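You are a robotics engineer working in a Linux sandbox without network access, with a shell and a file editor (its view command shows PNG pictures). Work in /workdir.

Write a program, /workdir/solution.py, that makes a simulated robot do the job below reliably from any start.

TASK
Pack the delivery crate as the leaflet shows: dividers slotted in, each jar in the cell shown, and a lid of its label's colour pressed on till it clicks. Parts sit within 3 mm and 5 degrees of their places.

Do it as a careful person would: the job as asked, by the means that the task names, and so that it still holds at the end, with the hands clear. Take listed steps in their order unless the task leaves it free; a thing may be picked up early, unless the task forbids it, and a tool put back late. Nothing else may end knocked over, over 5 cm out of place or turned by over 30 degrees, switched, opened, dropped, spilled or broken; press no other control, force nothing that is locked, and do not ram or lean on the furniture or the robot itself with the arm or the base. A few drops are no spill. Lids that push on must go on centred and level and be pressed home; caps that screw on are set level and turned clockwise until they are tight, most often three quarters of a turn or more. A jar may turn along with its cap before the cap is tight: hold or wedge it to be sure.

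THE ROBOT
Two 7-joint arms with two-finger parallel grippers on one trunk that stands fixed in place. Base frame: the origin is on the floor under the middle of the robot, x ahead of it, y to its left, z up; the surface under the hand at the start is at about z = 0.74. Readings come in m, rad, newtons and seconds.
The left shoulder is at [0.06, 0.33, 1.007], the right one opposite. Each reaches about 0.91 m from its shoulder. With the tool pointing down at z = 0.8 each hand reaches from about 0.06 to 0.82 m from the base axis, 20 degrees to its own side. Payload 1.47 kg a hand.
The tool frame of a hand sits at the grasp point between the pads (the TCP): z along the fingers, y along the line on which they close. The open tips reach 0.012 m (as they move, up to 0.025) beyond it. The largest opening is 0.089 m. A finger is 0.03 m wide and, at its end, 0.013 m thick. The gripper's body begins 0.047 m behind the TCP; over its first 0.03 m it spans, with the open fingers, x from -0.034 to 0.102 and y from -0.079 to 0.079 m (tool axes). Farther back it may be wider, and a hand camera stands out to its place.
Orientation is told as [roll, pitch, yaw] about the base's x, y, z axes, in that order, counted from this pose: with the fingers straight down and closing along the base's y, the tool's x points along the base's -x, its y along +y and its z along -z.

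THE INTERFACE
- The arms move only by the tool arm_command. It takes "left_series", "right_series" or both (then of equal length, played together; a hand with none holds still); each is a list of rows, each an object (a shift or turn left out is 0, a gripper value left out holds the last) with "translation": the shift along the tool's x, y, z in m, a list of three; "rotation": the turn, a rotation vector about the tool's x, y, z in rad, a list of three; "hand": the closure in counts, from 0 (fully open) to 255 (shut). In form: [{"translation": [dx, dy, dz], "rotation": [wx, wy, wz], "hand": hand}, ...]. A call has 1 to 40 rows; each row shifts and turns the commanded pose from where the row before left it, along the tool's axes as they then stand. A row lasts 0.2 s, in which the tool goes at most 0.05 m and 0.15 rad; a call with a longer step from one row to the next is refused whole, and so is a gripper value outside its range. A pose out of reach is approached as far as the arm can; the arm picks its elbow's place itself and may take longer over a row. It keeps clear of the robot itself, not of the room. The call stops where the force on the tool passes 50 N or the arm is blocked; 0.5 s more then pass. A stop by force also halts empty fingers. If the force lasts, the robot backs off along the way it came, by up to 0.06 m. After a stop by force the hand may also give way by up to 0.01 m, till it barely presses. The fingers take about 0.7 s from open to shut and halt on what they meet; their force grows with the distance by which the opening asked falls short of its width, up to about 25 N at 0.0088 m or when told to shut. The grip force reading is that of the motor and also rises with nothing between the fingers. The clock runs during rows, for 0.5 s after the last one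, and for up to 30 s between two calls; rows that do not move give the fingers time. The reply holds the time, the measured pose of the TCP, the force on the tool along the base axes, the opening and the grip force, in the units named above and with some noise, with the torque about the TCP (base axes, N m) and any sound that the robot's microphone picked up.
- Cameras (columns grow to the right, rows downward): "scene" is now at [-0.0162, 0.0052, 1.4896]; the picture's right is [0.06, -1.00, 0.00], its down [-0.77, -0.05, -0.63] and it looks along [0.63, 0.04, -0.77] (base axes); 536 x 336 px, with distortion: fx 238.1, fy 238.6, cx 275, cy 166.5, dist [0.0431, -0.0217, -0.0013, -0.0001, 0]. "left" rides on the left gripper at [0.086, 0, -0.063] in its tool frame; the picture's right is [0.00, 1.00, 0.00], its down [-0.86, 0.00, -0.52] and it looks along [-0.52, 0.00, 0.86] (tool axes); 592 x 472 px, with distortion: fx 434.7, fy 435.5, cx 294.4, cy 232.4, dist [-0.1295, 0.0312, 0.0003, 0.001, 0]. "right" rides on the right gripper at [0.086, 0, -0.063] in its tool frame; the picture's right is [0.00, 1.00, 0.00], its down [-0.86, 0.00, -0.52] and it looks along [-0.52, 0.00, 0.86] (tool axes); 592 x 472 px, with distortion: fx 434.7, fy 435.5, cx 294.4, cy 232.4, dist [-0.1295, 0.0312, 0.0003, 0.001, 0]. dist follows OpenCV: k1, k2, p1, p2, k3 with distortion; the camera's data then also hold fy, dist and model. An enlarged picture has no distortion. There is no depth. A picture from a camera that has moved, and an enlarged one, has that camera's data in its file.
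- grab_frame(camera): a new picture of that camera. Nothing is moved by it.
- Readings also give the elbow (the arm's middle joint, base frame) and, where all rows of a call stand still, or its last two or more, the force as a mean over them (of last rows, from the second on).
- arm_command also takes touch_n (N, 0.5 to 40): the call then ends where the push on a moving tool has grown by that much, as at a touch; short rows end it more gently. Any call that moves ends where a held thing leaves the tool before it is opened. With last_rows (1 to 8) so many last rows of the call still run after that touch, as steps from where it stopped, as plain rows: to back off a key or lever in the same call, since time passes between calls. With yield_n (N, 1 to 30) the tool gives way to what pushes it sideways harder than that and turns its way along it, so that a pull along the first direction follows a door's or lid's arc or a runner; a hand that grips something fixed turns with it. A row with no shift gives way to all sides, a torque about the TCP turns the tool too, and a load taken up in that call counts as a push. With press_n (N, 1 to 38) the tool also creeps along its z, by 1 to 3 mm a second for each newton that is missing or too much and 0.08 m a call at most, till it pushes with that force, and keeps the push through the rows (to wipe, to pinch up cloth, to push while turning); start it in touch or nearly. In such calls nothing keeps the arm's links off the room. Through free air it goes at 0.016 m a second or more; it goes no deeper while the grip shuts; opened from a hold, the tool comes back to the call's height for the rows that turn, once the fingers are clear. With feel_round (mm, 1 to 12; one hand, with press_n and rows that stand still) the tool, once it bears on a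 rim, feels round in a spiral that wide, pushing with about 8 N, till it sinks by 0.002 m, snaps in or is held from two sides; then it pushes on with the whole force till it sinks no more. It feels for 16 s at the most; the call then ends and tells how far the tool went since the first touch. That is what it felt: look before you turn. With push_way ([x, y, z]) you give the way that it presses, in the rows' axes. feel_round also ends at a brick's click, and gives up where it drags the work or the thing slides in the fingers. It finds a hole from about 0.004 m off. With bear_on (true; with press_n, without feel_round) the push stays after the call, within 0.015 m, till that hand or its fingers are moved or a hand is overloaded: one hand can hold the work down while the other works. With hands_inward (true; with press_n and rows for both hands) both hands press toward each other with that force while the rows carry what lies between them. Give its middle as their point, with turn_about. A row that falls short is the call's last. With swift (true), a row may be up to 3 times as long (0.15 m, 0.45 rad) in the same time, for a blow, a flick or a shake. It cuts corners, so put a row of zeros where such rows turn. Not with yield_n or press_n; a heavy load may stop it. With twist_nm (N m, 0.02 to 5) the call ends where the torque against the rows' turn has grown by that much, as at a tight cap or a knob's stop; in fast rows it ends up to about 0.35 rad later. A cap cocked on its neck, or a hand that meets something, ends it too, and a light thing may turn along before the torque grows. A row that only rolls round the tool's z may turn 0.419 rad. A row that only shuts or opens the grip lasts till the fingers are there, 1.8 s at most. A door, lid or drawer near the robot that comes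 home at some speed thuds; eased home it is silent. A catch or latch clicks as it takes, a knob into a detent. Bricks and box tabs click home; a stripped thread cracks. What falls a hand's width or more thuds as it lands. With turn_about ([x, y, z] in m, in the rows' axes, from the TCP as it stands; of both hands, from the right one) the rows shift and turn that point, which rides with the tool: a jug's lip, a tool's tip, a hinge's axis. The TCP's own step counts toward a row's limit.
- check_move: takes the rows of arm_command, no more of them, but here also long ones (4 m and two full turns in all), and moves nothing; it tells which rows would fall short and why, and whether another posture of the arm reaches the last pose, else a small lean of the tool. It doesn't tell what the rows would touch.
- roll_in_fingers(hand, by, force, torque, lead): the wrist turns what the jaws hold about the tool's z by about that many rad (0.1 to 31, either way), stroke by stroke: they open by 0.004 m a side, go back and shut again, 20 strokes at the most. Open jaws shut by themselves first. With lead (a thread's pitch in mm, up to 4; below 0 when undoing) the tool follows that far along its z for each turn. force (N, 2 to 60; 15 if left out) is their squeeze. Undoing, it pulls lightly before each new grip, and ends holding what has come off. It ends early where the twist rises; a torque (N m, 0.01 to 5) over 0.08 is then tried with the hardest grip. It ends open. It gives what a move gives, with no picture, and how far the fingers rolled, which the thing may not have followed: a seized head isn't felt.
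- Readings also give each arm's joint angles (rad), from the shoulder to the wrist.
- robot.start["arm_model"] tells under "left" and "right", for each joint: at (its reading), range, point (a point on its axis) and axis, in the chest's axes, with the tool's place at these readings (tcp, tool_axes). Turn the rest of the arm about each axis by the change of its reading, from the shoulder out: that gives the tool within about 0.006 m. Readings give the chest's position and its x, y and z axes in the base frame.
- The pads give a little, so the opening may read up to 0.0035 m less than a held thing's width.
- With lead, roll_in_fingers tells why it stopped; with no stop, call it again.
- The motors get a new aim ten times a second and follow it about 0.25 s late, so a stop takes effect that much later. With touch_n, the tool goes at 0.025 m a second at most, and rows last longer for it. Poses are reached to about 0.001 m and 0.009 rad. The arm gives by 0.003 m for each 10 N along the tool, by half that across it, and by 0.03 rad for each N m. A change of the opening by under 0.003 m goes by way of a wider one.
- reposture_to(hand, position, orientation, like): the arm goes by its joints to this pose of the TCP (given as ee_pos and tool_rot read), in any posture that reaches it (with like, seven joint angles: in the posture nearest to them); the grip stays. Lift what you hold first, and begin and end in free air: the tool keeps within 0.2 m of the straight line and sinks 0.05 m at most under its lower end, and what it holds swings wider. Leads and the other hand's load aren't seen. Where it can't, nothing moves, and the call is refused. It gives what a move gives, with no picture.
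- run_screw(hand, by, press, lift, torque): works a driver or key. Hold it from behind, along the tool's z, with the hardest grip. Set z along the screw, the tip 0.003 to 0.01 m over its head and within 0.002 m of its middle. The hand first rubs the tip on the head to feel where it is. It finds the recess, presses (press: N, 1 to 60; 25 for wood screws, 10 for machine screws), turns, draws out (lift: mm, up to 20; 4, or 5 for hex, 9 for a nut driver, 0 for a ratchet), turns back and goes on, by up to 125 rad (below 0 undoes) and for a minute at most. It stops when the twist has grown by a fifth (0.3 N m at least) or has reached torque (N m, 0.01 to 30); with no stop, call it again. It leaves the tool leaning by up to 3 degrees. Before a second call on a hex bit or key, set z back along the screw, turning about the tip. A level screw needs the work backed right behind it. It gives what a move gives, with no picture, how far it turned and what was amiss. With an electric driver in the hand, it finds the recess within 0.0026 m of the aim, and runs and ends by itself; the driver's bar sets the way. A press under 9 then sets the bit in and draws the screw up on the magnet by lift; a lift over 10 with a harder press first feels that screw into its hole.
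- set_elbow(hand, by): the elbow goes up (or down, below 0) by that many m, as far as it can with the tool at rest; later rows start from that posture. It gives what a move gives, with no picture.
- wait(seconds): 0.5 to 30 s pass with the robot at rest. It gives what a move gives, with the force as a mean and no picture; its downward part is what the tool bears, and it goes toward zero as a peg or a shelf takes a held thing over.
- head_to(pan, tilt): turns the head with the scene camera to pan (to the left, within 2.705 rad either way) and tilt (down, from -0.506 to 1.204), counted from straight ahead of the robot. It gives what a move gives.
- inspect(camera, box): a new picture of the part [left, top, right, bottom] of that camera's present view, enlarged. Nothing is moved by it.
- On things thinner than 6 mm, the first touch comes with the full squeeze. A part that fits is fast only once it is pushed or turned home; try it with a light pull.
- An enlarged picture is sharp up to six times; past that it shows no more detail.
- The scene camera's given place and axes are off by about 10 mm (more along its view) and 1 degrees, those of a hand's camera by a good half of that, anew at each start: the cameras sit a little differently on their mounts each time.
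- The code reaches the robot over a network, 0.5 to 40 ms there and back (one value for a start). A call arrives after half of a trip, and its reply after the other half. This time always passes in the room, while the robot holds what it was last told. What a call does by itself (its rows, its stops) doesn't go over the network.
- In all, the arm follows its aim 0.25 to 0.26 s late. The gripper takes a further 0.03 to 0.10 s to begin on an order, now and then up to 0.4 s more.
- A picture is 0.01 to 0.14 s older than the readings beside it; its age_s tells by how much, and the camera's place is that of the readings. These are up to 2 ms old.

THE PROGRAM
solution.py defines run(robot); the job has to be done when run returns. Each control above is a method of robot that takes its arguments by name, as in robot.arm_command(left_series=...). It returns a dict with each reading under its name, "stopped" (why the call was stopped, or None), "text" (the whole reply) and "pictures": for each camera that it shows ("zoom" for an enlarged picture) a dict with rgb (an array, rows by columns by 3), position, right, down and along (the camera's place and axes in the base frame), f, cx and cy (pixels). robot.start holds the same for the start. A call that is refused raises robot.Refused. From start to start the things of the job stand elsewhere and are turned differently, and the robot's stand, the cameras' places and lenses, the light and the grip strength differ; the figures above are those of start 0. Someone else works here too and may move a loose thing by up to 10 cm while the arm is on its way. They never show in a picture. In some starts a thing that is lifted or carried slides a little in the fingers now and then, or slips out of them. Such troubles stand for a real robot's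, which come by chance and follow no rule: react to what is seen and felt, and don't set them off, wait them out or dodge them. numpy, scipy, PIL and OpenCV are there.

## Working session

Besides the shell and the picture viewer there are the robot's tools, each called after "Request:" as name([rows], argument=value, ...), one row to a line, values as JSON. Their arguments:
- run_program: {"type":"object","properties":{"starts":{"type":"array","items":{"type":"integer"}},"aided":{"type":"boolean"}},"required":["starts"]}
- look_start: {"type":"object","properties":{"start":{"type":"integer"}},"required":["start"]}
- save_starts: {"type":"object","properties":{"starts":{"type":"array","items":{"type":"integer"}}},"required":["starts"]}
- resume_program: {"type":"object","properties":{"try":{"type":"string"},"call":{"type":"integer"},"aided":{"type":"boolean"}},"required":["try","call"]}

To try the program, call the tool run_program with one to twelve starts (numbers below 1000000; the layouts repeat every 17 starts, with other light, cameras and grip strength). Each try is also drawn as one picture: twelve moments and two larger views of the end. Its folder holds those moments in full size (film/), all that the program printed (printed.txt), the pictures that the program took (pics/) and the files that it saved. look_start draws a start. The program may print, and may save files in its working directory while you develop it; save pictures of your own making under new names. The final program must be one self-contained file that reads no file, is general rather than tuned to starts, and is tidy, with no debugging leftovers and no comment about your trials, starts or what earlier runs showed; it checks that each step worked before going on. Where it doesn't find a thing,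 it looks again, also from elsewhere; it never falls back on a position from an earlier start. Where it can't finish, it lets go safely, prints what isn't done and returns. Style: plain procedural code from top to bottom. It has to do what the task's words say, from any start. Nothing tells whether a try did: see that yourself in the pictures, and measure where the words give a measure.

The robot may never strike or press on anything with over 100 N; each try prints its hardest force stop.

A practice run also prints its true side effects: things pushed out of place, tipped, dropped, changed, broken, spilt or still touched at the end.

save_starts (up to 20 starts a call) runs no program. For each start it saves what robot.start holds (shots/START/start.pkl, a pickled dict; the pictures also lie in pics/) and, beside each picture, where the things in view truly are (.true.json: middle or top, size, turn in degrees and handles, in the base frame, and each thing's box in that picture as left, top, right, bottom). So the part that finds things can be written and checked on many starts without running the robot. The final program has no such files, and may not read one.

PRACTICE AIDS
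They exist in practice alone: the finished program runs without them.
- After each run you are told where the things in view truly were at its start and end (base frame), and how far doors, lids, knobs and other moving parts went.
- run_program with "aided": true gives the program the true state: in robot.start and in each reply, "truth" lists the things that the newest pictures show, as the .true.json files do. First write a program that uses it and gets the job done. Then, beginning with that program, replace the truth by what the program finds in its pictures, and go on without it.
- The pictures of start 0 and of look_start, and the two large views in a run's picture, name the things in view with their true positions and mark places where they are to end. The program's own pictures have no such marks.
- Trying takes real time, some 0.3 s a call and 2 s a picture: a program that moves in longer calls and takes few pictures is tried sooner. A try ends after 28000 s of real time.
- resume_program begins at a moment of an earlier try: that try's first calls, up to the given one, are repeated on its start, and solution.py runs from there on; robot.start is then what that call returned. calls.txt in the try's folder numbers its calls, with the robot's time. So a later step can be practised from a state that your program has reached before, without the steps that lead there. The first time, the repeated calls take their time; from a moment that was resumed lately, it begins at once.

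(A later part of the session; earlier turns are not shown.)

```bash
cd /workdir && cat src/75_put.py src/50_motion.py src/62_stray.py
```

```text
# ---------------------------------------------------------------- putting parts in their places

def slot_in(robot, place, again):
    """Lowers the held divider into its slots; where it catches, it is measured again and tried a little aside."""
    hand, thing, crate = known["held"]["hand"], known["held"]["thing"], known["crate"]
    along = 0.0
    for attempt, aside in enumerate((0, 0, 0.0005, -0.0005, 0.001, -0.001)):
        if attempt or again:
            # Over the crate's far half the scene camera sees it side-on, each time before another background.
            show = shifted(crate["pose"], (0.03, 0, 0.06 + 0.01 * (attempt % 3)))
            lower(robot, hand, tool_for(show @ carry(robot, show))[2, 3], 2, 0.005)
            known['tag'] = 'faceon'  #dev
            refit_held([crate_zoom(robot)])
            lift(robot, hand, 0.05)
        turn = carry(robot, crate["pose"] @ place)
        entry = (CRATE_H - CRATE_FLOOR if thing["kind"] == "long divider" else HIGH) + 0.0025
        if feel_to(robot, hand, tool_for(crate["pose"] @ place @ turn)[:3, 3] + UP * (entry + 0.008), 2, 0.005):
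            log('  early touch', six(held_pose()))  #dev
            lift(robot, hand, 0.05)
            continue
        known['tag'] = 'over'  #dev
        refit_crate([look(robot, hand), crate_zoom(robot)])
        # A short divider has to meet the long one's notch as well as its own slots.
        towards = sum(((inverse(crate["pose"]) @ other["pose"])[:3, 3] * (0.4, 0.4, 0)
                       for other in things_of("long divider") if other is not thing), np.zeros(3))
        tool = tool_for(crate["pose"] @ shifted(place, towards.clip(-0.0004, 0.0004)) @ turn @ frame((along, aside, 0)))
        settle(robot, hand, shifted(tool, UP * entry))
        log('  try', along, aside, diff(tool_of(hand), tool))  #dev
        for height, force in ((0.038, 2), (0.024, 2.5), (0.016, 2.5), (0.005, 4)):
            caught = all(lower(robot, hand, tool[2, 3] + height, force, 0.0012) for _ in range(2))
            play(robot, hand, rest(4))
            twist = known["reading"][hand + "_torque"] @ held_pose()[:3, 1]
            log('   at', height, diff(tool_of(hand), tool)[:3], caught, '%.2f' % twist, st(hand)[10:45])  #dev
            if caught or abs(twist) > 0.12:
                along += 0.0005 * np.sign(twist) * (abs(twist) > 0.12)
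                break
        else:
            stands = lower(robot, hand, tool[2, 3] - 0.012, 6, 0.001)
            log('   floor', diff(tool_of(hand), tool)[:3], stands)  #dev
            if stands and tool_of(hand)[2, 3] < tool[2, 3] + 0.003:
                return let_go(robot, place)
        lift(robot, hand, tool[2, 3] + 0.1 - tool_of(hand)[2, 3])
    raise Trouble("the divider did not go into its slots")


def stand_in(robot, place):
    """Stands the held jar in the middle of its cell."""
    hand, crate = known["held"]["hand"], known["crate"]
    turn = carry(robot, crate["pose"] @ place)
    known['tag'] = 'over'  #dev
    views = [crate_zoom(robot), look(robot, hand)]
    refit_held(views)
    refit_crate(views)
    tool = tool_for(crate["pose"] @ place @ turn)
    settle(robot, hand, shifted(tool, UP * 0.09), 0.001, 2)
    set_down(robot, tool, 0.005)
    let_go(robot, place)


def press_on(robot, place, again):
    """Sets the held lid level on the middle of its jar and presses it home."""
    hand, jar, seat = known["held"]["hand"], jar_under(place), frame(UP * LID_SEAT)
    if again:
        measure(robot, OTHER[hand], jar)
    turn = carry(robot, jar["pose"] @ seat)
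    known['tag'] = 'over'  #dev
    views = [look(robot, hand), crate_zoom(robot)]
    refit_held(views[:1])
    refit_crate(views)
    tool = tool_for(jar["pose"] @ seat @ turn)
    settle(robot, hand, shifted(tool, UP * 0.03), 0.001, 1)
    if lower(robot, hand, tool[2, 3] + 0.017, 2, 0.003):
        raise Trouble("something is in the lid's way")
    known["heard"] = ""
    for aside in 0.001 * np.array([(0, 0), (0, 0), (1, 0), (-1, 0), (0, 1), (0, -1)])[:6 if again else 2]:
        settle(robot, hand, shifted(tool, (*aside, 0.016)))
        lower(robot, hand, tool[2, 3] - 0.012, 2, 0.001)
        log('  press', aside, diff(tool_of(hand), tool), st(hand)[-30:])  #dev
        if tool_of(hand)[2, 3] < tool[2, 3] + 0.006:
            break
        lift(robot, hand, 0.005)
    else:
        raise Trouble("the lid catches on the jar's rim")
    for force in (12, 24):
        lower(robot, hand, tool[2, 3] - 0.012, 4 if "snap" in known["heard"] else force, 0.001)
        log('  press', force, diff(tool_of(hand), tool)[:3], st(hand)[-30:])  #dev
        if "snap" in known["heard"]:
            return let_go(robot, place)
    raise Trouble("the lid did not click")


def jar_under(place):
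    return next(jar for jar in packed("jar") if apart(jar["place"], place) < 0.01)


def measure(robot, hand, thing):
    """Measures a packed part and the crate with an empty hand's camera and the scene camera."""
    known['tag'] = 'after'  #dev
    views = [examine(robot, hand, thing, tip_and_yaw(hand, tool_of(hand))[1]), crate_zoom(robot)]
    refit_crate(views)
    refit_thing(views, thing)


def confirm(robot, hand, thing):
    """Measures a packed part in its place; a jar that is not well within its limits is eased over."""
    for last in (False, False, True):
        measure(robot, hand, thing)
        far, angle = misplacement(thing)
        log('PLACED', thing["kind"], thing.get("colour"), six(inverse(known["crate"]["pose"] @ thing["place"]) @ thing["pose"])[:5], '%.1f %.1f' % (far * 1e3, angle / DEG))  #dev
        if far < (0.003 if last or thing["kind"] in DIVIDERS else 0.0016) and angle < 3 * DEG:
            return
        goal = known["crate"]["pose"] @ thing["place"]
        _, hand, tool = choose_grasp(thing, goal)
        if last or hand is None or thing["kind"] in DIVIDERS:
            break
        grip(robot, hand, thing, tool)
        lift(robot, hand, 0.005)
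        set_down(robot, tool_for(flat(*goal[:3, 3], yaw_of(held_pose()))), 0.003)
        let_go(robot, thing["place"])
    raise Trouble(f"the {thing['kind']} does not sit in its place")


# ---------------------------------------------------------------- moving

def tool_of(hand):
    return tool_in(known["reading"], hand)


def rows_along(hand, poses, step=0.04):
    """The rows that lead from pose to pose in straight lines."""
    rows = []
    for a, b in zip(poses, poses[1:]):
        (tip_a, yaw_a), (tip_b, yaw_b) = tip_and_yaw(hand, a), tip_and_yaw(hand, b)
        turn = np.hypot(np.linalg.norm(tip_b - tip_a), yaw_b - yaw_a)
        count = int(max(np.linalg.norm(b[:3, 3] - a[:3, 3]) / step, turn / 0.135)) + 1
        last = a
        for share in np.arange(1, count + 1) / count:
            now = frame(a[:3, 3] + share * (b[:3, 3] - a[:3, 3]),
                        rot(tip_a + share * (tip_b - tip_a)) @ rot(UP * (yaw_a + share * (yaw_b - yaw_a))) @ DOWN)
            change = inverse(last) @ now
            rows.append({"translation": change[:3, 3].tolist(), "rotation": rotvec(change[:3, :3]).tolist()})
            last = now
    return rows


def rows_by(hand, shift, step):
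    """The rows of a straight shift, given in the base's axes."""
    count = int(np.linalg.norm(shift) / step) + 1
    return [{"translation": (np.asarray(shift) @ tool_of(hand)[:3, :3] / count).tolist()} for _ in range(count)]


def rest(count):
    return [{} for _ in range(count)]


def take_reading(reading):
    """Notes a reply and returns why its call stopped, or None. Raises Trouble if the held thing is gone."""
    known["reading"] = reading
    known["heard"] += str(reading.get("heard", ""))
    if known["held"]:
        hand, thing = known["held"]["hand"], known["held"]["thing"]
        if reading[hand + "_width"] < 0.5 * known["held"]["width"] or "left the tool" in (reading["stopped"] or ""):
            log('SLIP', thing["kind"], six(held_pose()), st(hand))  #dev
            if "place" not in thing:
                thing.update(pose=flat(*held_pose()[:2, 3], TABLE), astray=True)
            known["held"] = None
            raise Trouble("it slipped out of the fingers")
    return reading["stopped"]


def holds(hand):
    return known["held"] is not None and known["held"]["hand"] == hand


def held_pose():
    return tool_of(known["held"]["hand"]) @ known["held"]["hold"]


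def play(robot, hand, rows, **options):
    for first in range(0, len(rows), 40):
        stopped = take_reading(robot.arm_command(**{hand + "_series": rows[first:first + 40]}, **options))
        if stopped:
            return stopped
    return None


def move(robot, hand, *poses, step=0.04):
    """Goes through free air to the last of the poses."""
    def arrived():
        miss = inverse(tool_of(hand)) @ poses[-1]
        return np.linalg.norm(miss[:3, 3]) < 0.003 and np.linalg.norm(rotvec(miss[:3, :3])) < 0.03

    stopped = play(robot, hand, rows_along(hand, (tool_of(hand),) + poses, step) + rest(3))
    if not stopped and not arrived():
        stopped = play(robot, hand, rest(4))
    for raise_elbow in (False, True):
        if not stopped and not arrived():
            log('  short', diff(tool_of(hand), poses[-1]), known["reading"][hand + "_joint angles"])  #dev
            if raise_elbow:
                take_reading(robot.set_elbow(hand=hand, by=0.2))
            stopped = play(robot, hand, rows_along(hand, (tool_of(hand), poses[-1]), step / 2) + rest(4))
    if stopped or not arrived():
        raise Stuck(f"the {hand} arm did not arrive")


def reposture(robot, hand, tool, like):
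    offset = known["offset"][hand]
    angles = Rotation.from_matrix(rot(-offset[3:]) @ tool[:3, :3] @ DOWN).as_euler("xyz")
    try:
        take_reading(robot.reposture_to(hand=hand, position=(tool[:3, 3] - offset[:3]).tolist(),
                                        orientation=angles.tolist(), like=list(like)))
    except robot.Refused:
        log('  refused')  #dev
        move(robot, hand, tool)


def settle(robot, hand, goal, near=0.0005, tries=4):
    """Brings the tool, which is in free air and close by, as near to a pose as the arm's smallest steps allow."""
    aim = goal
    for _ in range(tries):
        reposture(robot, hand, aim, known["reading"][hand + "_joint angles"])
        miss = tool_of(hand) @ inverse(goal)
        turn = rotvec(miss[:3, :3])
        if apart(tool_of(hand), goal) < near and abs(turn[2]) < 6 * near:
            return
        aim = frame(goal[:3, 3], rot(-0.5 * turn) @ aim[:3, :3])


def feel_to(robot, hand, place, force, step):
    """Goes gently to a place, and tells whether it touched something on the way."""
    return bool(play(robot, hand, rows_by(hand, place - tool_of(hand)[:3, 3], step) + rest(1), touch_n=force))


def lower(robot, hand, z, force, step):
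    """Goes gently straight down to a height, and tells whether it touched something on the way."""
    place = tool_of(hand)[:3, 3]
    return place[2] > z and feel_to(robot, hand, np.r_[place[:2], z], force, step)


def lift(robot, hand, by):
    """Raises the tool, gently at first."""
    start = min(by, 0.03)
    if play(robot, hand, rows_by(hand, UP * start, 0.006) + rows_by(hand, UP * (by - start), 0.025) + rest(1)):
        raise Trouble(f"the {hand} hand caught on something")


def force_after(robot, hand, shift, still):
    """Makes a small shift, stands still for some rows and returns the force on the tool."""
    play(robot, hand, rows_by(hand, shift, 0.003) + rest(still))
    return np.array(known["reading"].get(hand + "_mean force", known["reading"][hand + "_contact_force"]))


def set_opening(robot, hand, width):
    counts = np.interp(width, [0, 0.012, 0.026, 0.047, 0.068, WIDE_OPEN], [255, 220, 180, 120, 60, 0])
    play(robot, hand, [{"hand": int(counts)}] + rest(2))
    return known["reading"][hand + "_width"]


def look(robot, camera, window=None):
    if window is None:
        picture = robot.grab_frame(camera=camera)["pictures"][camera]
    else:
        picture = robot.inspect(camera=camera, box=[int(side) for side in window])["pictures"]["zoom"]
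    return make_view(picture, camera, known["reading"])


def zoom(robot, low, high):
    """The scene camera's enlarged picture of a box in the room."""
    pixels = project(known["scene"], np.array(list(itertools.product(*zip(low, high)))))
    return look(robot, "scene", np.r_[np.maximum(pixels.min(0), 0), np.minimum(pixels.max(0), known["scene"]["rgb"].shape[1::-1])])


def park_pose(hand):
    """A place out of the other hand's way and out of the scene camera's view; with a load, over the table."""
    return tool_at((0.47, SIDE[hand] * 0.43, 0.93) if holds(hand) else (0.30, SIDE[hand] * 0.52, 1.05), SIDE[hand] * 90 * DEG)


def travel(robot, hand, goal):
    """Goes to a pose over the tops of all things, and only straight out and back near the leaflet."""
    if apart(goal, park_pose(hand)) > 0.02:
        park(robot, OTHER[hand])
    start = tool_of(hand)
    way = [shifted(pose, (0.62 - pose[0, 3], 0, max(0, 0.93 - pose[2, 3]))) for pose in (start, goal) if pose[0, 3] > 0.7]
    move(robot, hand, *way, goal)


def park(robot, *hands):
    """Takes hands to their parking places, where an arm that has wound itself up gets its elbow up again."""
    for hand in hands:
        pose = frame(park_pose(hand)[:3, 3], (tool_of(hand) if holds(hand) else park_pose(hand))[:3, :3])
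        stuck = False
        if apart(tool_of(hand), pose) > 0.02:
            try:
                travel(robot, hand, pose)
            except Stuck:
                stuck = True
                play(robot, hand, rows_by(hand, UP * max(1.0 - tool_of(hand)[2, 3], 0), 0.02))
        joints = np.array(known["reading"][hand + "_joint angles"])
        if stuck or joints[5] < 0 or (not holds(hand) and np.abs(joints - ELBOW_UP).max() > 0.8):
            reposture(robot, hand, shifted(pose, UP * max(1.0 - pose[2, 3], 0)), ELBOW_UP)


# ---------------------------------------------------------------- finding a part that has gone astray

def covered(view, boxes):
    """Which pixels the boxes cover."""
    mask, eye = np.zeros(view["rgb"].shape[:2], np.uint8), eye_of(view)
    for one in boxes:
        corners = points_in([one], 10)
        if apply(inverse(eye), corners)[:, 2].min() > 0.01:
            cv2.fillConvexPoly(mask, cv2.convexHull(project(view, corners).round().astype(np.int32)), 1)
    return cv2.dilate(mask, np.ones((5, 5))) > 0


def evidence(view, thing):
    """How much each pixel's colour speaks for a part being there, from -1 to 1. Where other things are, it says little."""
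    colour = thing.get("colour")
    if colour is None:
        image = (channel(view, "board") - 0.25) / 0.2
    else:
        image = (channel(view, colour + " tint") - (0.12 if colour in ("red", "yellow") else 0.05)) / 0.03
    image = image.clip(-1, 1)
    for other in known["things"]:
        if other is not thing:
            alike = other["kind"] in ("leaflet", "jar") or (other["kind"] != "crate" and other.get("colour") == colour)
            cover = covered(view, boxes_of(other))
            image[cover] = image[cover].clip(-0.3, 0.2 if alike else 1)
    image[covered(view, hands_in(view))] = 0
    return image


def stray_places(views, thing):
    """The places on the table where the views show a patch of a part's colour that no known thing accounts for."""
    places, face = [], np.prod(sorted(KINDS[thing["kind"]]["size"])[1:])
    for view in views:
        patches = cv2.morphologyEx((evidence(view, thing) > 0.5).astype(np.uint8), cv2.MORPH_OPEN, np.ones((3, 3)))
        _, _, stats, middles = cv2.connectedComponentsWithStats(cv2.morphologyEx(patches, cv2.MORPH_CLOSE, np.ones((7, 7))))
        for area, place in zip(stats[1:, 4], on_level(view, middles, TABLE + 0.03)[1:]):
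            area = area * np.sum((place - eye_of(view)[:3, 3]) ** 2) / view["focal"].prod()
            if 0.06 * face < area < 1.5 * face and 0.33 < place[0] < 0.95 and abs(place[1]) < 0.68:
                places.append(flat(*place[:2], TABLE))
    return places


def skin_of(kind):
    """Points on a part's coloured surface, counted from its middle, and their outward normals scaled by area."""
    length, _, high = KINDS[kind]["size"]
    if kind in DIVIDERS:
        grid = level_grid((0.007 - length / 2, 0.0035 - high / 2), (length / 2, high / 2), 0.007, 0)[:, ::2].reshape(-1, 3)
        faces = [(grid[:, [0, 2, 1]] + (0, s * THICK / 2, 0), (0, s * 0.014 * 0.007, 0)) for s in (-1, 1)]
        faces += [(grid[:int(length / 0.014 + 0.5)] * (1, 0, 0) + s * UP * high / 2, s * UP * 0.014 * THICK) for s in (-1, 1)]
    else:
        ring = arc(1, 0, 0, 2 * np.pi, 0, 0, 21)[1:, :3]
        levels, deep = (np.linspace(BAND_LOW, BAND_HIGH, 9)[1::2], 0.0075) if kind == "jar" else ([LID_H / 2], LID_H)
        faces = [(ring * length / 2 + UP * (z - high / 2), ring * deep * length * np.pi / 20) for z in levels]
        if kind == "lid":
            faces += [(ring * LID_R * share ** 0.5 + s * UP * high / 2, s * UP * np.pi * LID_R ** 2 / 40)
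                      for share in (0.25, 0.75) for s in (-1, 1)]
    return np.vstack([points for points, _ in faces]), np.vstack([np.broadcast_to(normal, points.shape) for points, normal in faces])


def on_colour(views, thing, pose):
    """How well a part at a pose lies on its own colour in the views, from -1 to 1."""
    skin = apply(pose, skin_of(thing["kind"])[0] + UP * KINDS[thing["kind"]]["size"][2] / 2)
    return np.mean([sample(evidence(view, thing), project(view, skin)) for view in views])


def rough_pose(views, thing, guess):
    """The pose, any way round, in which a part covers most of its colour: the best of a crowd of guesses that narrows down."""
    points, normals = skin_of(thing["kind"])
    images, chance = [evidence(view, thing) for view in views], np.random.default_rng(0)
    places = chance.uniform((-0.06, -0.06, 0), (0.06, 0.06, 0.1), (6000, 3)) + (*guess[:2, 3], TABLE)
    turns = Rotation.random(len(places), chance)
    for spread in np.geomspace(0.012, 0.0006, 14):
        axes, score = turns.as_matrix(), 0
        skin = points @ axes.transpose(0, 2, 1) + places[:, None]
        for view, image in zip(views, images):
            shown = (np.einsum("kij,ki->kj", axes, unit(eye_of(view)[:3, 3] - places)) @ normals.T).clip(0)
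            pixels = project(view, skin)
            score += (shown * in_picture(view, pixels) * sample(cv2.GaussianBlur(image, (0, 0), 400 * spread), pixels)).sum(1)
        best = np.argsort(-score + (skin[..., 2].min(1) < TABLE - 0.004))[:100]
        chosen, stir = np.repeat(best, 12), spread * (np.arange(1200) % 12 > 0)[:, None]
        places = places[chosen] + stir * chance.normal(size=(1200, 3))
        turns = Rotation.from_rotvec(30 * stir * chance.normal(size=(1200, 3))) * turns[chosen]
    return frame(places[0], turns[0].as_matrix()) @ frame(-UP * KINDS[thing["kind"]]["size"][2] / 2)


def find_stray(views, thing, guess):
    """Measures a part that lies any way round near a guessed place."""
    kind, rough = thing["kind"], rough_pose(views, thing, guess)
    name, shape, blockers = thing.get("colour", "any"), KINDS[kind]["shape"], solids(rough, thing)
    middle = frame(UP * (ROUND[kind]["seen"] if kind in ROUND else HIGH / 2))
    tries = []
    for turn in (0, np.pi):
        pose = rough @ middle @ frame(axes=rot((turn, 0, 0))) @ inverse(middle)
        pose, shares = refit(views, name, shape, pose, [0.003] * 3 + [0.1] * 3, blockers, (8, 6, 4, 2, 1.5), pose @ middle)
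        # Which end is up shows in a divider's notches, a jar's foot and rim, and a lid's hollow.
        if kind == "lid":
            sign = 0.35 if pose[2, 2] > 0 else match_scores(views, "wood", hollow_shape, pose, [pose], blockers, 2.0)[0]
        elif kind == "jar":
            sign = sum(match_scores(views, *end, pose, [pose], blockers, 1.2)[0] for end in (("any", foot_shape), ("glass", jar_shape)))
        else:
            sign = np.mean(shares)
        log('  stray', kind, six(pose), np.array(shares), '%.2f' % sign)  #dev
        tries.append((sign, np.mean(shares), pose))
    _, share, pose = max(tries, key=lambda one: one[0])
    points = apply(pose, KINDS[kind]["points"])
    inside = np.any([(np.abs(apply(inverse(at), points)) < half + 0.002).all(1) for at, half in solids(None, thing)], 0)
    if share < 0.4 or inside.mean() > 0.4:
        raise Trouble(f"the {kind} is not to be found")
    thing["pose"] = pose
```

```bash
cd /workdir && cat src/60_track.py src/65_survey.py; cat lo.py dev.py; cat mk.sh main_drop.py
```

```text
# ---------------------------------------------------------------- keeping track of things
# A thing is a dict with its kind and pose, its colour if it has one, and its place in the crate once it is packed.
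# A part that has fallen or is not where it was is marked as astray.

def things_of(*kinds):
    return [thing for thing in known["things"] if thing["kind"] in kinds]


def loose(kind, colour=None):
    return [thing for thing in things_of(kind) if thing.get("colour") == colour and "place" not in thing]


def packed(kind):
    return [thing for thing in things_of(kind) if "place" in thing]


def among(thing, things):
    return any(thing is other for other in things)


def is_held(thing):
    return known["held"] is not None and known["held"]["thing"] is thing


def boxes_of(thing):
    return [] if thing.get("astray") else KINDS[thing["kind"]]["boxes"](held_pose() if is_held(thing) else thing["pose"])


def solids(near, skip=None):
    """The boxes of the known things round a pose, which may hide what is there."""
    return [one for thing in known["things"] if thing is not skip and (near is None or is_held(thing) or apart(thing["pose"], near) < 0.2)
            for one in boxes_of(thing)]


def move_crate(pose):
    """Notes the crate's new pose; what is packed goes with it."""
    change = pose @ inverse(known["crate"]["pose"])
    for thing in known["things"]:
        if thing is known["crate"] or "place" in thing:
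            thing["pose"] = change @ thing["pose"]


def refit_crate(views):
    """Follows a small shift of the crate; the views must show it about where it was."""
    def lids_agree(pose):
        # Little shows of a full crate, but its lids have to move with it.
        return sum(match_scores(views, lid["colour"], lid_shape, lid["pose"], [pose @ inverse(crate["pose"]) @ lid["pose"]], gap=2.5)[0]
                   for lid in packed("lid")) / 8

    crate = known["crate"]
    pose, shares = follow(views, "wood", crate_shape, crate["pose"], ON_TABLE, solids(crate["pose"], crate),
                          around(crate["pose"], 0.012, 0.002), 1.5, bonus=lids_agree)
    log('  crate', diff(pose, crate["pose"])[[0, 1, 5]], np.array(shares))  #dev
    if max(shares) < 0.55:
        raise Trouble("the crate is not where it was")
    move_crate(pose)


def seek_crate(view):
    """Finds the crate again, wherever it has been moved."""
    try:
        refit_crate([view])
    except Trouble:
        pose, before = find_crate(view)[0], known["crate"]["pose"]
        move_crate(pose @ flat(0, 0, 0, 0 if pose[:3, 0] @ before[:3, 0] > 0 else np.pi))
        log('  CRATE NOW', six(known["crate"]["pose"]))  #dev
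        refit_crate([view])


def refit_trays(views):
    """Measures the trays' rims more finely where the views show enough of them."""
    for tray in things_of("tray"):
        pose, shares = refit(views, "glass", tray_shape, tray["pose"], ON_TABLE, solids(None), (8, 4, 2, 1.5))
        if max(shares) > 0.5:
            log('  tray', diff(pose, tray["pose"])[[0, 1, 5]], np.array(shares))  #dev
            tray["pose"] = pose


def refit_thing(views, thing, search=0.012):
    """Measures a standing part; the views must show it about where it was."""
    kind, pose, inside = thing["kind"], thing["pose"], "place" in thing
    name, shape, blockers = thing.get("colour", "any"), KINDS[kind]["shape"], solids(pose, thing)
    if kind in ROUND:
        if inside and kind == "jar":
            # In the crate's shade the shiny label loses its colour.
            name, shape = "glass", jar_shape
        tilt = 0.05 if kind == "lid" and not inside else 1e-4
        spread = [0.004, 0.004, 1e-4 if inside else 0.002, tilt, tilt, 1e-4]
    else:
        spread, search = [0.002, 0.002, 0.0002, 0.003, 0.004 if inside else 0.001, 0.01], 0.003
    pose, shares = follow(views, name, shape, pose, spread, blockers, around(pose, search, search / 14), 1.2 if name == "glass" else 2.5)
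    log('  thing', kind, diff(pose, thing["pose"]), np.array(shares), 'z %.1f' % (pose[2, 3] * 1e3))  #dev
    if max(shares) < (0.3 if name in COLOURS and kind == "jar" else 0.5 if kind in ROUND or views[0]["camera"] in SIDE else 0.72):
        raise Trouble(f"the {kind} is not where it was")
    thing["pose"] = pose


def refit_held(views):
    """Measures how the held thing sits in the fingers, between which it may have slid or swung."""
    held = known["held"]
    thing, tool = held["thing"], tool_of(held["hand"])
    pose, pads = tool @ held["hold"], tool @ frame(UP * 0.012)
    name, shape, blockers = thing.get("colour", "any"), KINDS[thing["kind"]]["shape"], solids(pose, thing)
    # The crate behind a divider has edges that run the same way, so its colour has to count as well.
    far, swing, starts, weight = (0.021, 36, 8, 1) if thing["kind"] in DIVIDERS else (0.014, 20, 1, 0)
    steps = np.linspace(-far, far, 29)
    slid = [frame((x, 0, z)) @ turn for turn in [frame(axes=rot((0, angle * DEG, 0))) for angle in range(-swing, swing + 1, 2)]
            for x in steps for z in steps]
    best = follow(views, name, shape, pose, [0.003, 0.0003, 0.003, 0.002, 0.03, 0.003], blockers,
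                  pads @ np.array(slid) @ inverse(pads) @ pose, 2.0, pads, starts, lambda pose: weight * on_colour(views, thing, pose))
    log('  held', six(inverse(pose) @ best[0]), np.array(best[1]))  #dev
    if max(best[1]) < 0.3:
        raise Trouble(f"the {thing['kind']} cannot be made out in the fingers")
    held["hold"] = inverse(tool) @ best[0]


def misplacement(thing):
    """How far a packed thing is from its place, and by what angle it is tilted or turned."""
    miss = inverse(known["crate"]["pose"] @ thing["place"]) @ thing["pose"]
    turn = 0 if thing["kind"] in ROUND else abs(wrap(yaw_of(miss), np.pi))
    return np.linalg.norm(miss[:3, 3]), max(tilt_of(miss), turn)


def note_rack(view):
    """Follows the rack and the dividers that stand in it; one that does not is astray."""
    rack = things_of("rack")[0]
    waiting = [thing for kind in DIVIDERS for thing in loose(kind) if not thing.get("astray")]
    if waiting:
        first = waiting[0]
        shape, others = KINDS[first["kind"]]["shape"], solids(first["pose"], first)
        if refit([view], "any", shape, first["pose"], ON_TABLE, others)[1][0] < 0.72:
            moves = [pose @ inverse(rack["pose"]) for pose in around(rack["pose"], 0.11, 0.002, np.arange(-6, 7, 3) * DEG)]
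            scores = sum(match_scores([view], "any", KINDS[thing["kind"]]["shape"], thing["pose"], moves @ thing["pose"],
                                      solids(thing["pose"], thing), 1.0) for thing in waiting)
            log('  rack moved?', six(moves[scores.argmax()]), scores.max() / len(waiting))  #dev
            if len(waiting) > 1 and scores.max() > 0.5 * len(waiting):
                for thing in waiting + [rack]:
                    thing["pose"] = moves[scores.argmax()] @ thing["pose"]
    for thing in waiting:
        try:
            refit_thing([view], thing)
        except Trouble:
            thing["astray"] = True


def note_round(views):
    """Notes the loose jars and lids that the views show standing, and returns those that may be a stray one."""
    unseen = [thing for thing in things_of(*ROUND) if "place" not in thing and not thing.get("astray")]
    crate, sightings = known["crate"]["pose"], []
    blockers = [one for thing in known["things"] if not among(thing, unseen) for one in boxes_of(thing)]
    blockers.append(box(crate, (-CRATE_L / 2, -CRATE_W / 2, 0), (CRATE_L / 2, CRATE_W / 2, CRATE_FLOOR + 0.002)))
    for kind in ROUND:
        new = []
        for colour, pose in find_round(views, kind, TABLE + TRAY_FLOOR / 2, blockers):
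            old = [thing for thing in loose(kind, colour) if among(thing, unseen) and apart(thing["pose"], pose) < 0.03]
            if old:
                old[0]["pose"], unseen = pose, [thing for thing in unseen if thing is not old[0]]
            else:
                new.append({"kind": kind, "colour": colour, "pose": pose})
        for find in new:
            if any(apart(find["pose"], thing["pose"]) < 0.04 for thing in things_of(*ROUND) if not thing.get("astray") and not among(thing, unseen)):
                continue
            alike = [thing for thing in things_of(kind) if thing["colour"] == find["colour"]]
            moved = [thing for thing in alike if among(thing, unseen) and apart(thing["pose"], find["pose"]) < 0.12]
            if any(thing.get("astray") for thing in alike):
                sightings.append(find)
            elif moved:
                moved[0]["pose"], unseen = find["pose"], [thing for thing in unseen if thing is not moved[0]]
            elif len(alike) < 2:
                known["things"].append(find)
    return sightings


# ---------------------------------------------------------------- looking round

def middle_zoom(robot, y=0.0):
    return zoom(robot, (0.33, y - 0.27, TABLE), (0.80, y + 0.27, TABLE + 0.04))


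def side_zoom(robot, hand):
    return zoom(robot, (0.38, -SIDE[hand] * 0.06, TABLE), (0.95, SIDE[hand] * 0.65, TABLE + 0.06))


def close_zoom(robot, pose):
    return zoom(robot, pose[:3, 3] - (0.12, 0.165, 0), pose[:3, 3] + (0.1, 0.165, 0.12))


def crate_zoom(robot):
    return close_zoom(robot, known["crate"]["pose"])


def look_from(robot, hand, tool):
    """The picture of an empty hand's camera from a tool pose."""
    if known["reading"][hand + "_width"] < WIDE_OPEN - 0.005:
        set_opening(robot, hand, WIDE_OPEN)
    travel(robot, hand, tool)
    return look(robot, hand)


def measure_crate(robot, attempt):
    """Finds the crate and which way it faces, and sets the cameras right by looking at it from several sides."""
    known['tag'] = 'zc'  #dev
    aside = (0, -0.12, 0.12)[attempt % 3]
    known["mount"] = {camera: np.zeros(6) for camera in CAMERAS}
    first = middle_zoom(robot, aside)
    crate, share = find_crate(first)
    if share < 0.6:
        raise Trouble("the crate is not in sight")
    views = []
    known['tag'] = 'cal'  #dev
    for hand in SIDE:
        for yaw, lean, distance, x, y in ((90, 0, 0.33, 0, 0.03), (180, 0, 0.28, 0.045, -0.03), (180, 0, 0.28, -0.045, 0.03),
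                                          (270, 0, 0.33, 0, 0), (200, 30, 0.27, 0, 0)):
            tool = viewpoint(hand, crate[:3, 3] + (x, SIDE[hand] * y, CRATE_H), yaw, lean, distance)
            while stretch(hand, tool) > 0.635:
                tool = shifted(tool, (-0.007, SIDE[hand] * 0.007, 0))
            views.append(look_from(robot, hand, tool))
        park(robot, hand)
    known['tag'] = 'zc'  #dev
    views.append(middle_zoom(robot, aside))
    before, share = match_crate(first, crate, 0.036)
    if refit(views[-1:], "wood", crate_shape, before, [1e-4] * 6, reaches=(1.5,))[1][0] < 0.8 * share:
        raise Trouble("the crate was moved while it was being measured")
    crate, shares = calibrate(views, crate, 0.054 if attempt else 0.036)
    log('cal', six(crate), np.array(shares))  #dev
    if min(np.median(np.reshape(shares[:-1], (2, -1)), 1)) < 0.7 or shares[-1] < max(0.9 * share, 0.85 - 0.03 * attempt):
        raise Trouble("the cameras do not agree about the crate")
    known["crate"]["pose"] = max((crate, crate @ flat(0, 0, 0, np.pi)), key=lambda pose: dots_on_front(views, pose))
    balance_colours(views, crate)
    log('balance', *known["balance"].values())  #dev
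    log('dots', dots_on_front(views, crate), dots_on_front(views, crate @ flat(0, 0, 0, np.pi)))  #dev


def read_leaflet(robot, attempt):
    """Reads from the leaflet's plan which colour goes into which cell."""
    known['tag'] = 'zf'  #dev
    if attempt == 0:
        found = find_plan(zoom(robot, (0.80, -0.30, TABLE), (0.98, 0.26, 0.98)))
    else:
        hand = "right" if attempt % 2 else "left"
        found = find_plan(look_from(robot, hand, viewpoint(hand, np.array([0.86, 0.05 * attempt - 0.15, 0.78]), 170, 52, 0.33)))
        park(robot, hand)
    if found is None:
        raise Trouble("the leaflet's plan cannot be read")
    known["plan"] = found[0]
    known["things"].append({"kind": "leaflet", "pose": found[1]})
    log('plan', found[0], six(found[1]))  #dev


def find_dividers(robot, attempt):
    """Finds the four dividers in their rack."""
    known['tag'] = 'zc'  #dev
    rack, share = find_rack(middle_zoom(robot, known["crate"]["pose"][1, 3] + (0, -0.12, 0.12)[attempt % 3]))
    log('rack', six(rack), share)  #dev
    if share < 0.5:
        raise Trouble("the dividers are not in sight")
    known["things"] += [{"kind": kind, "pose": pose} for kind, pose in rack_places(rack) + [("rack", rack)]]


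def survey(robot, attempt):
    """Finds the crate, the trays and every loose part anew; with each attempt the hands look from other places."""
    park(robot, *SIDE)
    known['tag'] = 'zc'  #dev
    views = [middle_zoom(robot, known["crate"]["pose"][1, 3])]
    seek_crate(views[0])
    if known["held"]:
        return
    note_rack(views[0])
    known["things"] = [thing for thing in known["things"] if thing["kind"] != "tray"]
    for hand in SIDE:
        known['tag'] = 'zs'  #dev
        views.append(side_zoom(robot, hand))
        tray, share = find_tray(views[-1], hand)
        log('  tray', hand, six(tray), '%.2f' % share)  #dev
        if share > 0.4:
            known["things"].append({"kind": "tray", "pose": tray})
    known['tag'] = 'side'  #dev
    for hand in SIDE:
        for x, y, yaw, lean in (((0.52, 0.36, 90, 0), (0.70, 0.30, 90, 0)), ((0.50, 0.30, 180, 0), (0.76, 0.25, 170, 50)),
                                ((0.55, 0.25, 270, 0), (0.72, 0.05, 135, 40)))[attempt % 3]:
            views.append(look_from(robot, hand, viewpoint(hand, np.array([x, SIDE[hand] * y, 0.78]), yaw, lean, 0.36)))
        park(robot, hand)
    sightings = note_round(views)
    refit_trays(views)
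    for thing in known["things"]:
        if thing.get("astray"):
            # It is sought first where one like it stands, and also where it was last, for it may be hidden there.
            places = [(0, place) for place in stray_places(views, thing)] + [(0.12, thing["pose"])]
            places += [(-0.1, find["pose"]) for find in sightings if (find["kind"], find["colour"]) == (thing["kind"], thing.get("colour"))]
            log('  stray places', thing["kind"], *[six(place[1])[:2].round() for place in places])  #dev
            thing["guess"] = min(places, key=lambda entry: entry[0] + apart(entry[1], thing["pose"]) + 0.25 * count_near(entry[1], known["sought"]))[1]


def find_parts(robot, attempt):
    """Looks round till every jar and lid has been seen, or the hands have looked from all their places."""
    survey(robot, attempt)
    if attempt < 2 and len(things_of(*ROUND)) < 2 * len(known["plan"]):
        raise Trouble("some parts are not in sight")


def examine(robot, hand, thing, yaw):
    """The picture of a standing thing from a hand's camera, which goes to a good place for it."""
    tool = choose_viewpoint(hand, thing, yaw)
    if tool is None:
        raise Trouble(f"the {thing['kind']} is out of reach")
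    return look_from(robot, hand, tool)


def scrutinise(robot, thing):
    """Finds how a stray part lies, by looking at it from all sides that can be reached."""
    guess = thing.pop("guess", thing["pose"])
    target = np.r_[guess[:2, 3], TABLE + 0.03]
    hand = "left" if target[1] > known["crate"]["pose"][1, 3] else "right"
    park(robot, *SIDE)
    known['tag'] = 'stray'  #dev
    views = [close_zoom(robot, flat(*target[:2], TABLE))]
    for yaw in (45, 125, 205, 285):
        options = [(0.0001 * abs(lean) + 0.0001 * abs(turn), viewpoint(hand, target, yaw + turn, lean, 0.31))
                   for lean in (-8, 10, 35, 60) for turn in (0, -25, 25)]
        tool = best_tool(hand, options, None, WIDE_OPEN, rise=0)[1]
        if tool is not None:
            views.append(look_from(robot, hand, tool))
    refit_trays(views)
    known["sought"].append(guess)
    find_stray(views, thing, guess)
    known["sought"].pop()


import glob,pickle,time,json,sys,os
for f in sorted(glob.glob('/workdir/src/*.py')): exec(compile(open(f).read(),f,'exec'))
from mont import mont
np.set_printoptions(precision=2,suppress=True,linewidth=200)
def reset(): known['balance']={c:np.ones(3) for c in CAMERAS}; known['mount']={c:np.zeros(6) for c in('left','right','scene')}; known['offset']={c:np.zeros(6) for c in SIDE}
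reset()
def shots(run,lo=0,hi=10**9):
    S=[]
    for f in sorted(glob.glob(f'/workdir/runs/{run}/shots_*.pkl')):
        if int(f[-8:-4])<lo: continue
        fh=open(f,'rb')
        while fh.peek(1):
            for s in pickle.load(fh):
                if lo<=s[6]<=hi: s[0]['rgb']=cv2.imdecode(np.frombuffer(s[0]['rgb'],np.uint8),1); S.append(s)
        if int(f[-8:-4])>hi: break
    return S
def load(run,lo=0,hi=10**9):
    V=[]
    for k,s in enumerate(shots(run,lo,hi)):
        if len(s)>4: known.update(pickle.loads(s[4]))
        v=make_view(*s[:3]); v['tag']=s[3]; v['raw']=s[0]['rgb']; v['n']=k; v['reading']=s[2]; v['snap']=s[4] if len(s)>4 else None; v['truth']=s[5] if len(s)>5 else None; v['call']=s[6] if len(s)>6 else None; V.append(v)
    return V
def truth(start): return json.load(open(f'/workdir/shots/{start%17}/pics/000_scene.true.json'))['things']
def bgr(v): return v['raw'][...,::-1].copy()
def draw(im,v,shape,pose,col=(255,0,255),bl=()):
    for p in edge_points(v,shape,pose,eye_of(v),bl)[1]:
        x,y=np.round(p).astype(int); im[y,x]=col
    return im

def restore(v):
    known.update(pickle.loads(v['snap'])); known['reading']=v['reading']
def log(*a): print(*a)
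def six(p): return np.r_[p[:3, 3] * 1e3, rotvec(p[:3, :3]) / DEG]
def diff(a, b): return np.r_[(a[:3, 3] - b[:3, 3]) * 1e3, rotvec(a[:3, :3] @ b[:3, :3].T) / DEG]

def wb(run):
    """white balance for an old run"""
    known['balance']={c:np.ones(3) for c in CAMERAS}
    V=load(run,1,140 if run=='020_start175' else 62); restore(V[-1]); known['balance']={c:np.ones(3) for c in CAMERAS}
    balance_colours([v for v in V if v['tag'] in('zc','cal')],known['crate']['pose'])
import pickle, time, base64
SHOTS = []; STATES = {}
LOG = open('log.txt', 'w')
NC = [0]; TRUTH = [None]
def log(*a):
    print('%6.1f #%d' % (known['reading']['clock'], NC[0]), *a, file=LOG, flush=True)
np.set_printoptions(precision=2, suppress=True, linewidth=200)
_mv = make_view
def make_view(picture, camera, reading):
    v = _mv(picture, camera, reading)
    SHOTS.append((dict(picture, rgb=cv2.imencode('.png', picture['rgb'])[1].tobytes()), camera, {k: x for k, x in reading.items() if k not in ('pictures', 'text')}, known.get('tag'), snap(), TRUTH[0], NC[0]))
    if len(SHOTS) >= 30: dump()
    return v
def snap():
    return pickle.dumps({k: x for k, x in known.items() if k not in ('reading', 'scene', 'robot')})
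def checkpoint(name):
    STATES[NC[0]] = (name, snap())
def dump():
    pickle.dump(SHOTS, open('shots_%04d.pkl' % NC[0], 'ab')); SHOTS.clear(); pickle.dump(STATES, open('states.pkl', 'wb'))
def six(p):
    return np.r_[p[:3, 3] * 1e3, rotvec(p[:3, :3]) / DEG]
def diff(a, b):
    return np.r_[(a[:3, 3] - b[:3, 3]) * 1e3, rotvec(a[:3, :3] @ b[:3, :3].T) / DEG]
TEXT = open('text.txt', 'w')
class Spy:
    def __init__(s, r): s.r = r; s.start = r.start; s.Refused = r.Refused
    def __getattr__(s, n):
        def f(**k):
            NC[0] += 1
            o = getattr(s.r, n)(**k)
            print('#%d' % NC[0], n, {a: (len(b) if 'series' in a else b) for a, b in k.items()}, '\n', o['text'] if n not in ('grab_frame', 'inspect') else '', file=TEXT, flush=True)
            if 'truth' in o and n in ('inspect', 'grab_frame'): TRUTH[0] = o['truth']
            return o
        return f
def st(h):
    r = known['reading']
    return 'stop=%s F=%s T=%s w=%.1f g=%.0f %s' % (r['stopped'], r.get(h + '_mean force', r[h + '_contact_force']), r[h + '_torque'], r[h + '_width'] * 1e3, r[h + '_grip_force'], {k: x for k, x in r.items() if 'sound' in k or 'felt' in k or 'heard' in k} or '')
#!/bin/sh
# ./mk.sh "{layout: jobs}" seed
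cd /workdir; sed "s/LAYOUT_TABLE/$(cat tmp/layouts.txt)/" main_drop.py > tmp/main.py; echo "SCENARIO = $1; SEED = $2" >> tmp/main.py; ./build.sh tmp/main.py


# ---- dev experiments: short job, with deliberate drops
import os
LAYOUTS = LAYOUT_TABLE
ARM = {'at': None}
_play = play
def play(robot, hand, rows, **options):
    if ARM['at'] is not None and holds(hand) and not options and len(rows) > 5 and held_pose()[2, 3] > TABLE + 0.09 and 'translation' in rows[0]:
        n = len([r for r in rows if r]); k = max(1, min(int(ARM['at'] * n), 30)); ARM['at'] = None
        rows = [dict(r) for r in rows[:k]]; rows[-1]['hand'] = 40
        robot.arm_command(**{hand + '_series': rows + rest(2)})
        log('DROP at row', k, 'of', n)
        return _play(robot, hand, [{'hand': 255}] + rest(2))
    return _play(robot, hand, rows, **options)

def run(robot):
    robot = Spy(robot)
    crate = {"kind": "crate", "pose": np.eye(4)}
    known.update(reading=robot.start, heard="", held=None, hand="right", crate=crate, things=[crate], tried=[], sought=[], felt=[],
                 offset={hand: np.zeros(6) for hand in SIDE}, mount={camera: np.zeros(6) for camera in ("left", "right", "scene")})
    for camera in known["mount"]:
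        known["scene"] = make_view(robot.start["pictures"][camera], camera, robot.start)
    T = robot.start['truth']; T = T['things'] if isinstance(T, dict) else T
    key = [t for t in T if 'crate' in t['name']][0]['centre'][:2] + [t for t in T if t['name'] == 'long divider'][0]['centre'][:2]
    layout = int(np.argmin(np.linalg.norm(np.array(LAYOUTS) - key, axis=1)))
    rng = np.random.default_rng(layout + SEED)
    log('layout', layout, os.getcwd())
    try:
        keep_trying(robot, withdraw, 2)
        for step in (measure_crate, read_leaflet, find_dividers, survey):
            keep_trying(robot, step, 5)
        steps = leaflet_steps()
        for job in SCENARIO[layout].split():
            log('JOB', job)
            if job == 'corner':
                goal = known['crate']['pose'] @ steps[8][3]
                worst = min(things_of('lid'), key=lambda t: choose_grasp(t)[0])
                log('worst', worst['colour'], six(worst['pose']), choose_grasp(worst)[0])
                known['tried'] = [t['pose'] for t in things_of('lid') if t is not worst] * 30
                def step(robot, attempt):
                    if attempt: survey(robot, attempt - 1)
                    pick(robot, 'lid', worst['colour'], goal)
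                keep_trying(robot, step, 3)
                known['tried'] = []
                set_aside(robot, free_spot(goal))
                continue
            if job == 'far':
                goal = known['crate']['pose'] @ steps[4][3]
                worst = min(things_of('jar'), key=lambda t: choose_grasp(t, goal)[0])
                log('worst', worst['colour'], six(worst['pose']))
                known['tried'] = [t['pose'] for t in things_of('jar') if t is not worst] * 30
                job = str([k for k, s in enumerate(steps) if s[1] == 'jar' and s[2] == worst['colour']][0])
            k = int(job.rstrip('d')); _, kind, colour, place = steps[k]
            ARM['at'] = rng.uniform(0.05, 0.8) if job.endswith('d') else None
            checkpoint(k)
            keep_trying(robot, functools.partial(pack, kind=kind, colour=colour, place=place), 4)
        print('done')
    except Trouble as trouble:
        print(f"Stopped because {trouble}.")
    finally:
        dump()
    keep_trying(robot, withdraw, 3)
```

```bash
cd /workdir && ls runs | tail -15; for r in runs/021_*; do echo "== $r $(cat $r/printed.txt | tail -3 | tr '\n' ' ' | cut -c1-200)"; grep -E "TROUBLE|SLIP" $r/log.txt | cut -c1-130 | head -12; done
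```

```text
020_start184
020_start186
020_start201
021_start340
021_start341
021_start342
021_start343
021_start345
021_start347
021_start349
021_start351
021_start352
021_start353
021_start354
021_start355
== runs/021_start340 Stopped because the short divider cannot be passed to the other hand. Not done: short divider 3, the back row's blue jar, the back row's green jar, the back row's red jar, the back row's yellow jar, t
 350.0 #172 TROUBLE there is no room for the hand None 
 357.3 #177 TROUBLE the short divider cannot be passed to the other hand None 
 357.3 #178 TROUBLE the short divider cannot be passed to the other hand None 
 357.3 #179 TROUBLE the short divider cannot be passed to the other hand None 
 357.3 #180 TROUBLE the short divider cannot be passed to the other hand None 
 357.3 #181 TROUBLE the short divider cannot be passed to the other hand None 
 357.3 #182 TROUBLE the short divider cannot be passed to the other hand None 
== runs/021_start341 The crate is packed. 
 620.9 #312 TROUBLE the lid is not where it was None 
== runs/021_start342 The crate is packed. 
== runs/021_start343 The crate is packed. 
 846.3 #433 TROUBLE the jar is not where it was None snap
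 920.4 #460 TROUBLE the jar is not to be found None snap
== runs/021_start345 The crate is packed. 
 744.9 #398 TROUBLE the lid catches on the jar's rim None 
1272.1 #666 TROUBLE the lid is not where it was None snap
== runs/021_start347 The crate is packed. 
 322.9 #152 SLIP short divider [753.63  49.02 849.62   0.03   0.06 -89.86] stop=None F=[0.1, -0.6, -0.9] T=[-0.01, -0.01, 0.02] w=
 322.9 #152 TROUBLE it slipped out of the fingers None 
 594.8 #282 TROUBLE it did not come to stand where it should stopped in row 22 (left hand): the force on the tool changed by as mu
== runs/021_start349 The crate is packed. 
 582.4 #289 SLIP jar [686.73 362.45 848.23   0.02   0.06  -0.16] stop=stopped in row 11 (left hand): the held thing left the tool;
 582.4 #289 TROUBLE it slipped out of the fingers stopped in row 11 (left hand): the held thing left the tool; the commanded pose 
== runs/021_start351 The crate is packed. 
== runs/021_start352 The crate is packed. 
1300.5 #645 TROUBLE the lid catches on the jar's rim None 
1356.5 #681 TROUBLE the lid catches on the jar's rim None 
== runs/021_start353 The crate is packed. 
 337.9 #168 SLIP short divider [707.17 -61.87 849.47   0.05  -0.05 -99.43] stop=None F=[-0.3, 0.4, 0.5] T=[0.04, 0.02, 0.01] w=0.0
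 337.9 #168 TROUBLE it slipped out of the fingers None 
== runs/021_start354 The crate is packed. 
 412.7 #208 TROUBLE the jar is not where it was None 
 487.6 #243 TROUBLE the jar is not to be found None 
1475.8 #686 TROUBLE the lid is not where it was None snap
1687.5 #777 TROUBLE the lid is not where it was None snap
== runs/021_start355 Stopped because there is no way to grip the long divider. Not done: the long divider, short divider 1, short divider 2, short divider 3, the back row's blue jar, the back row's green jar, the back row
 173.8 #76 SLIP long divider [645.53 -50.2  851.3   -0.11   0.11 -90.2 ] stop=stopped in row 10 (right hand): the held thing left 
 173.8 #76 TROUBLE it slipped out of the fingers stopped in row 10 (right hand): the held thing left the tool; the commanded pose 
 458.1 #173 TROUBLE there is no way to grip the long divider None 
 559.2 #211 TROUBLE there is no way to grip the long divider None 
 652.4 #241 TROUBLE there is no way to grip the long divider None 
 746.3 #274 TROUBLE there is no way to grip the long divider None 
 842.0 #301 TROUBLE there is no way to grip the long divider None 
 948.0 #327 TROUBLE there is no way to grip the long divider None 
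```

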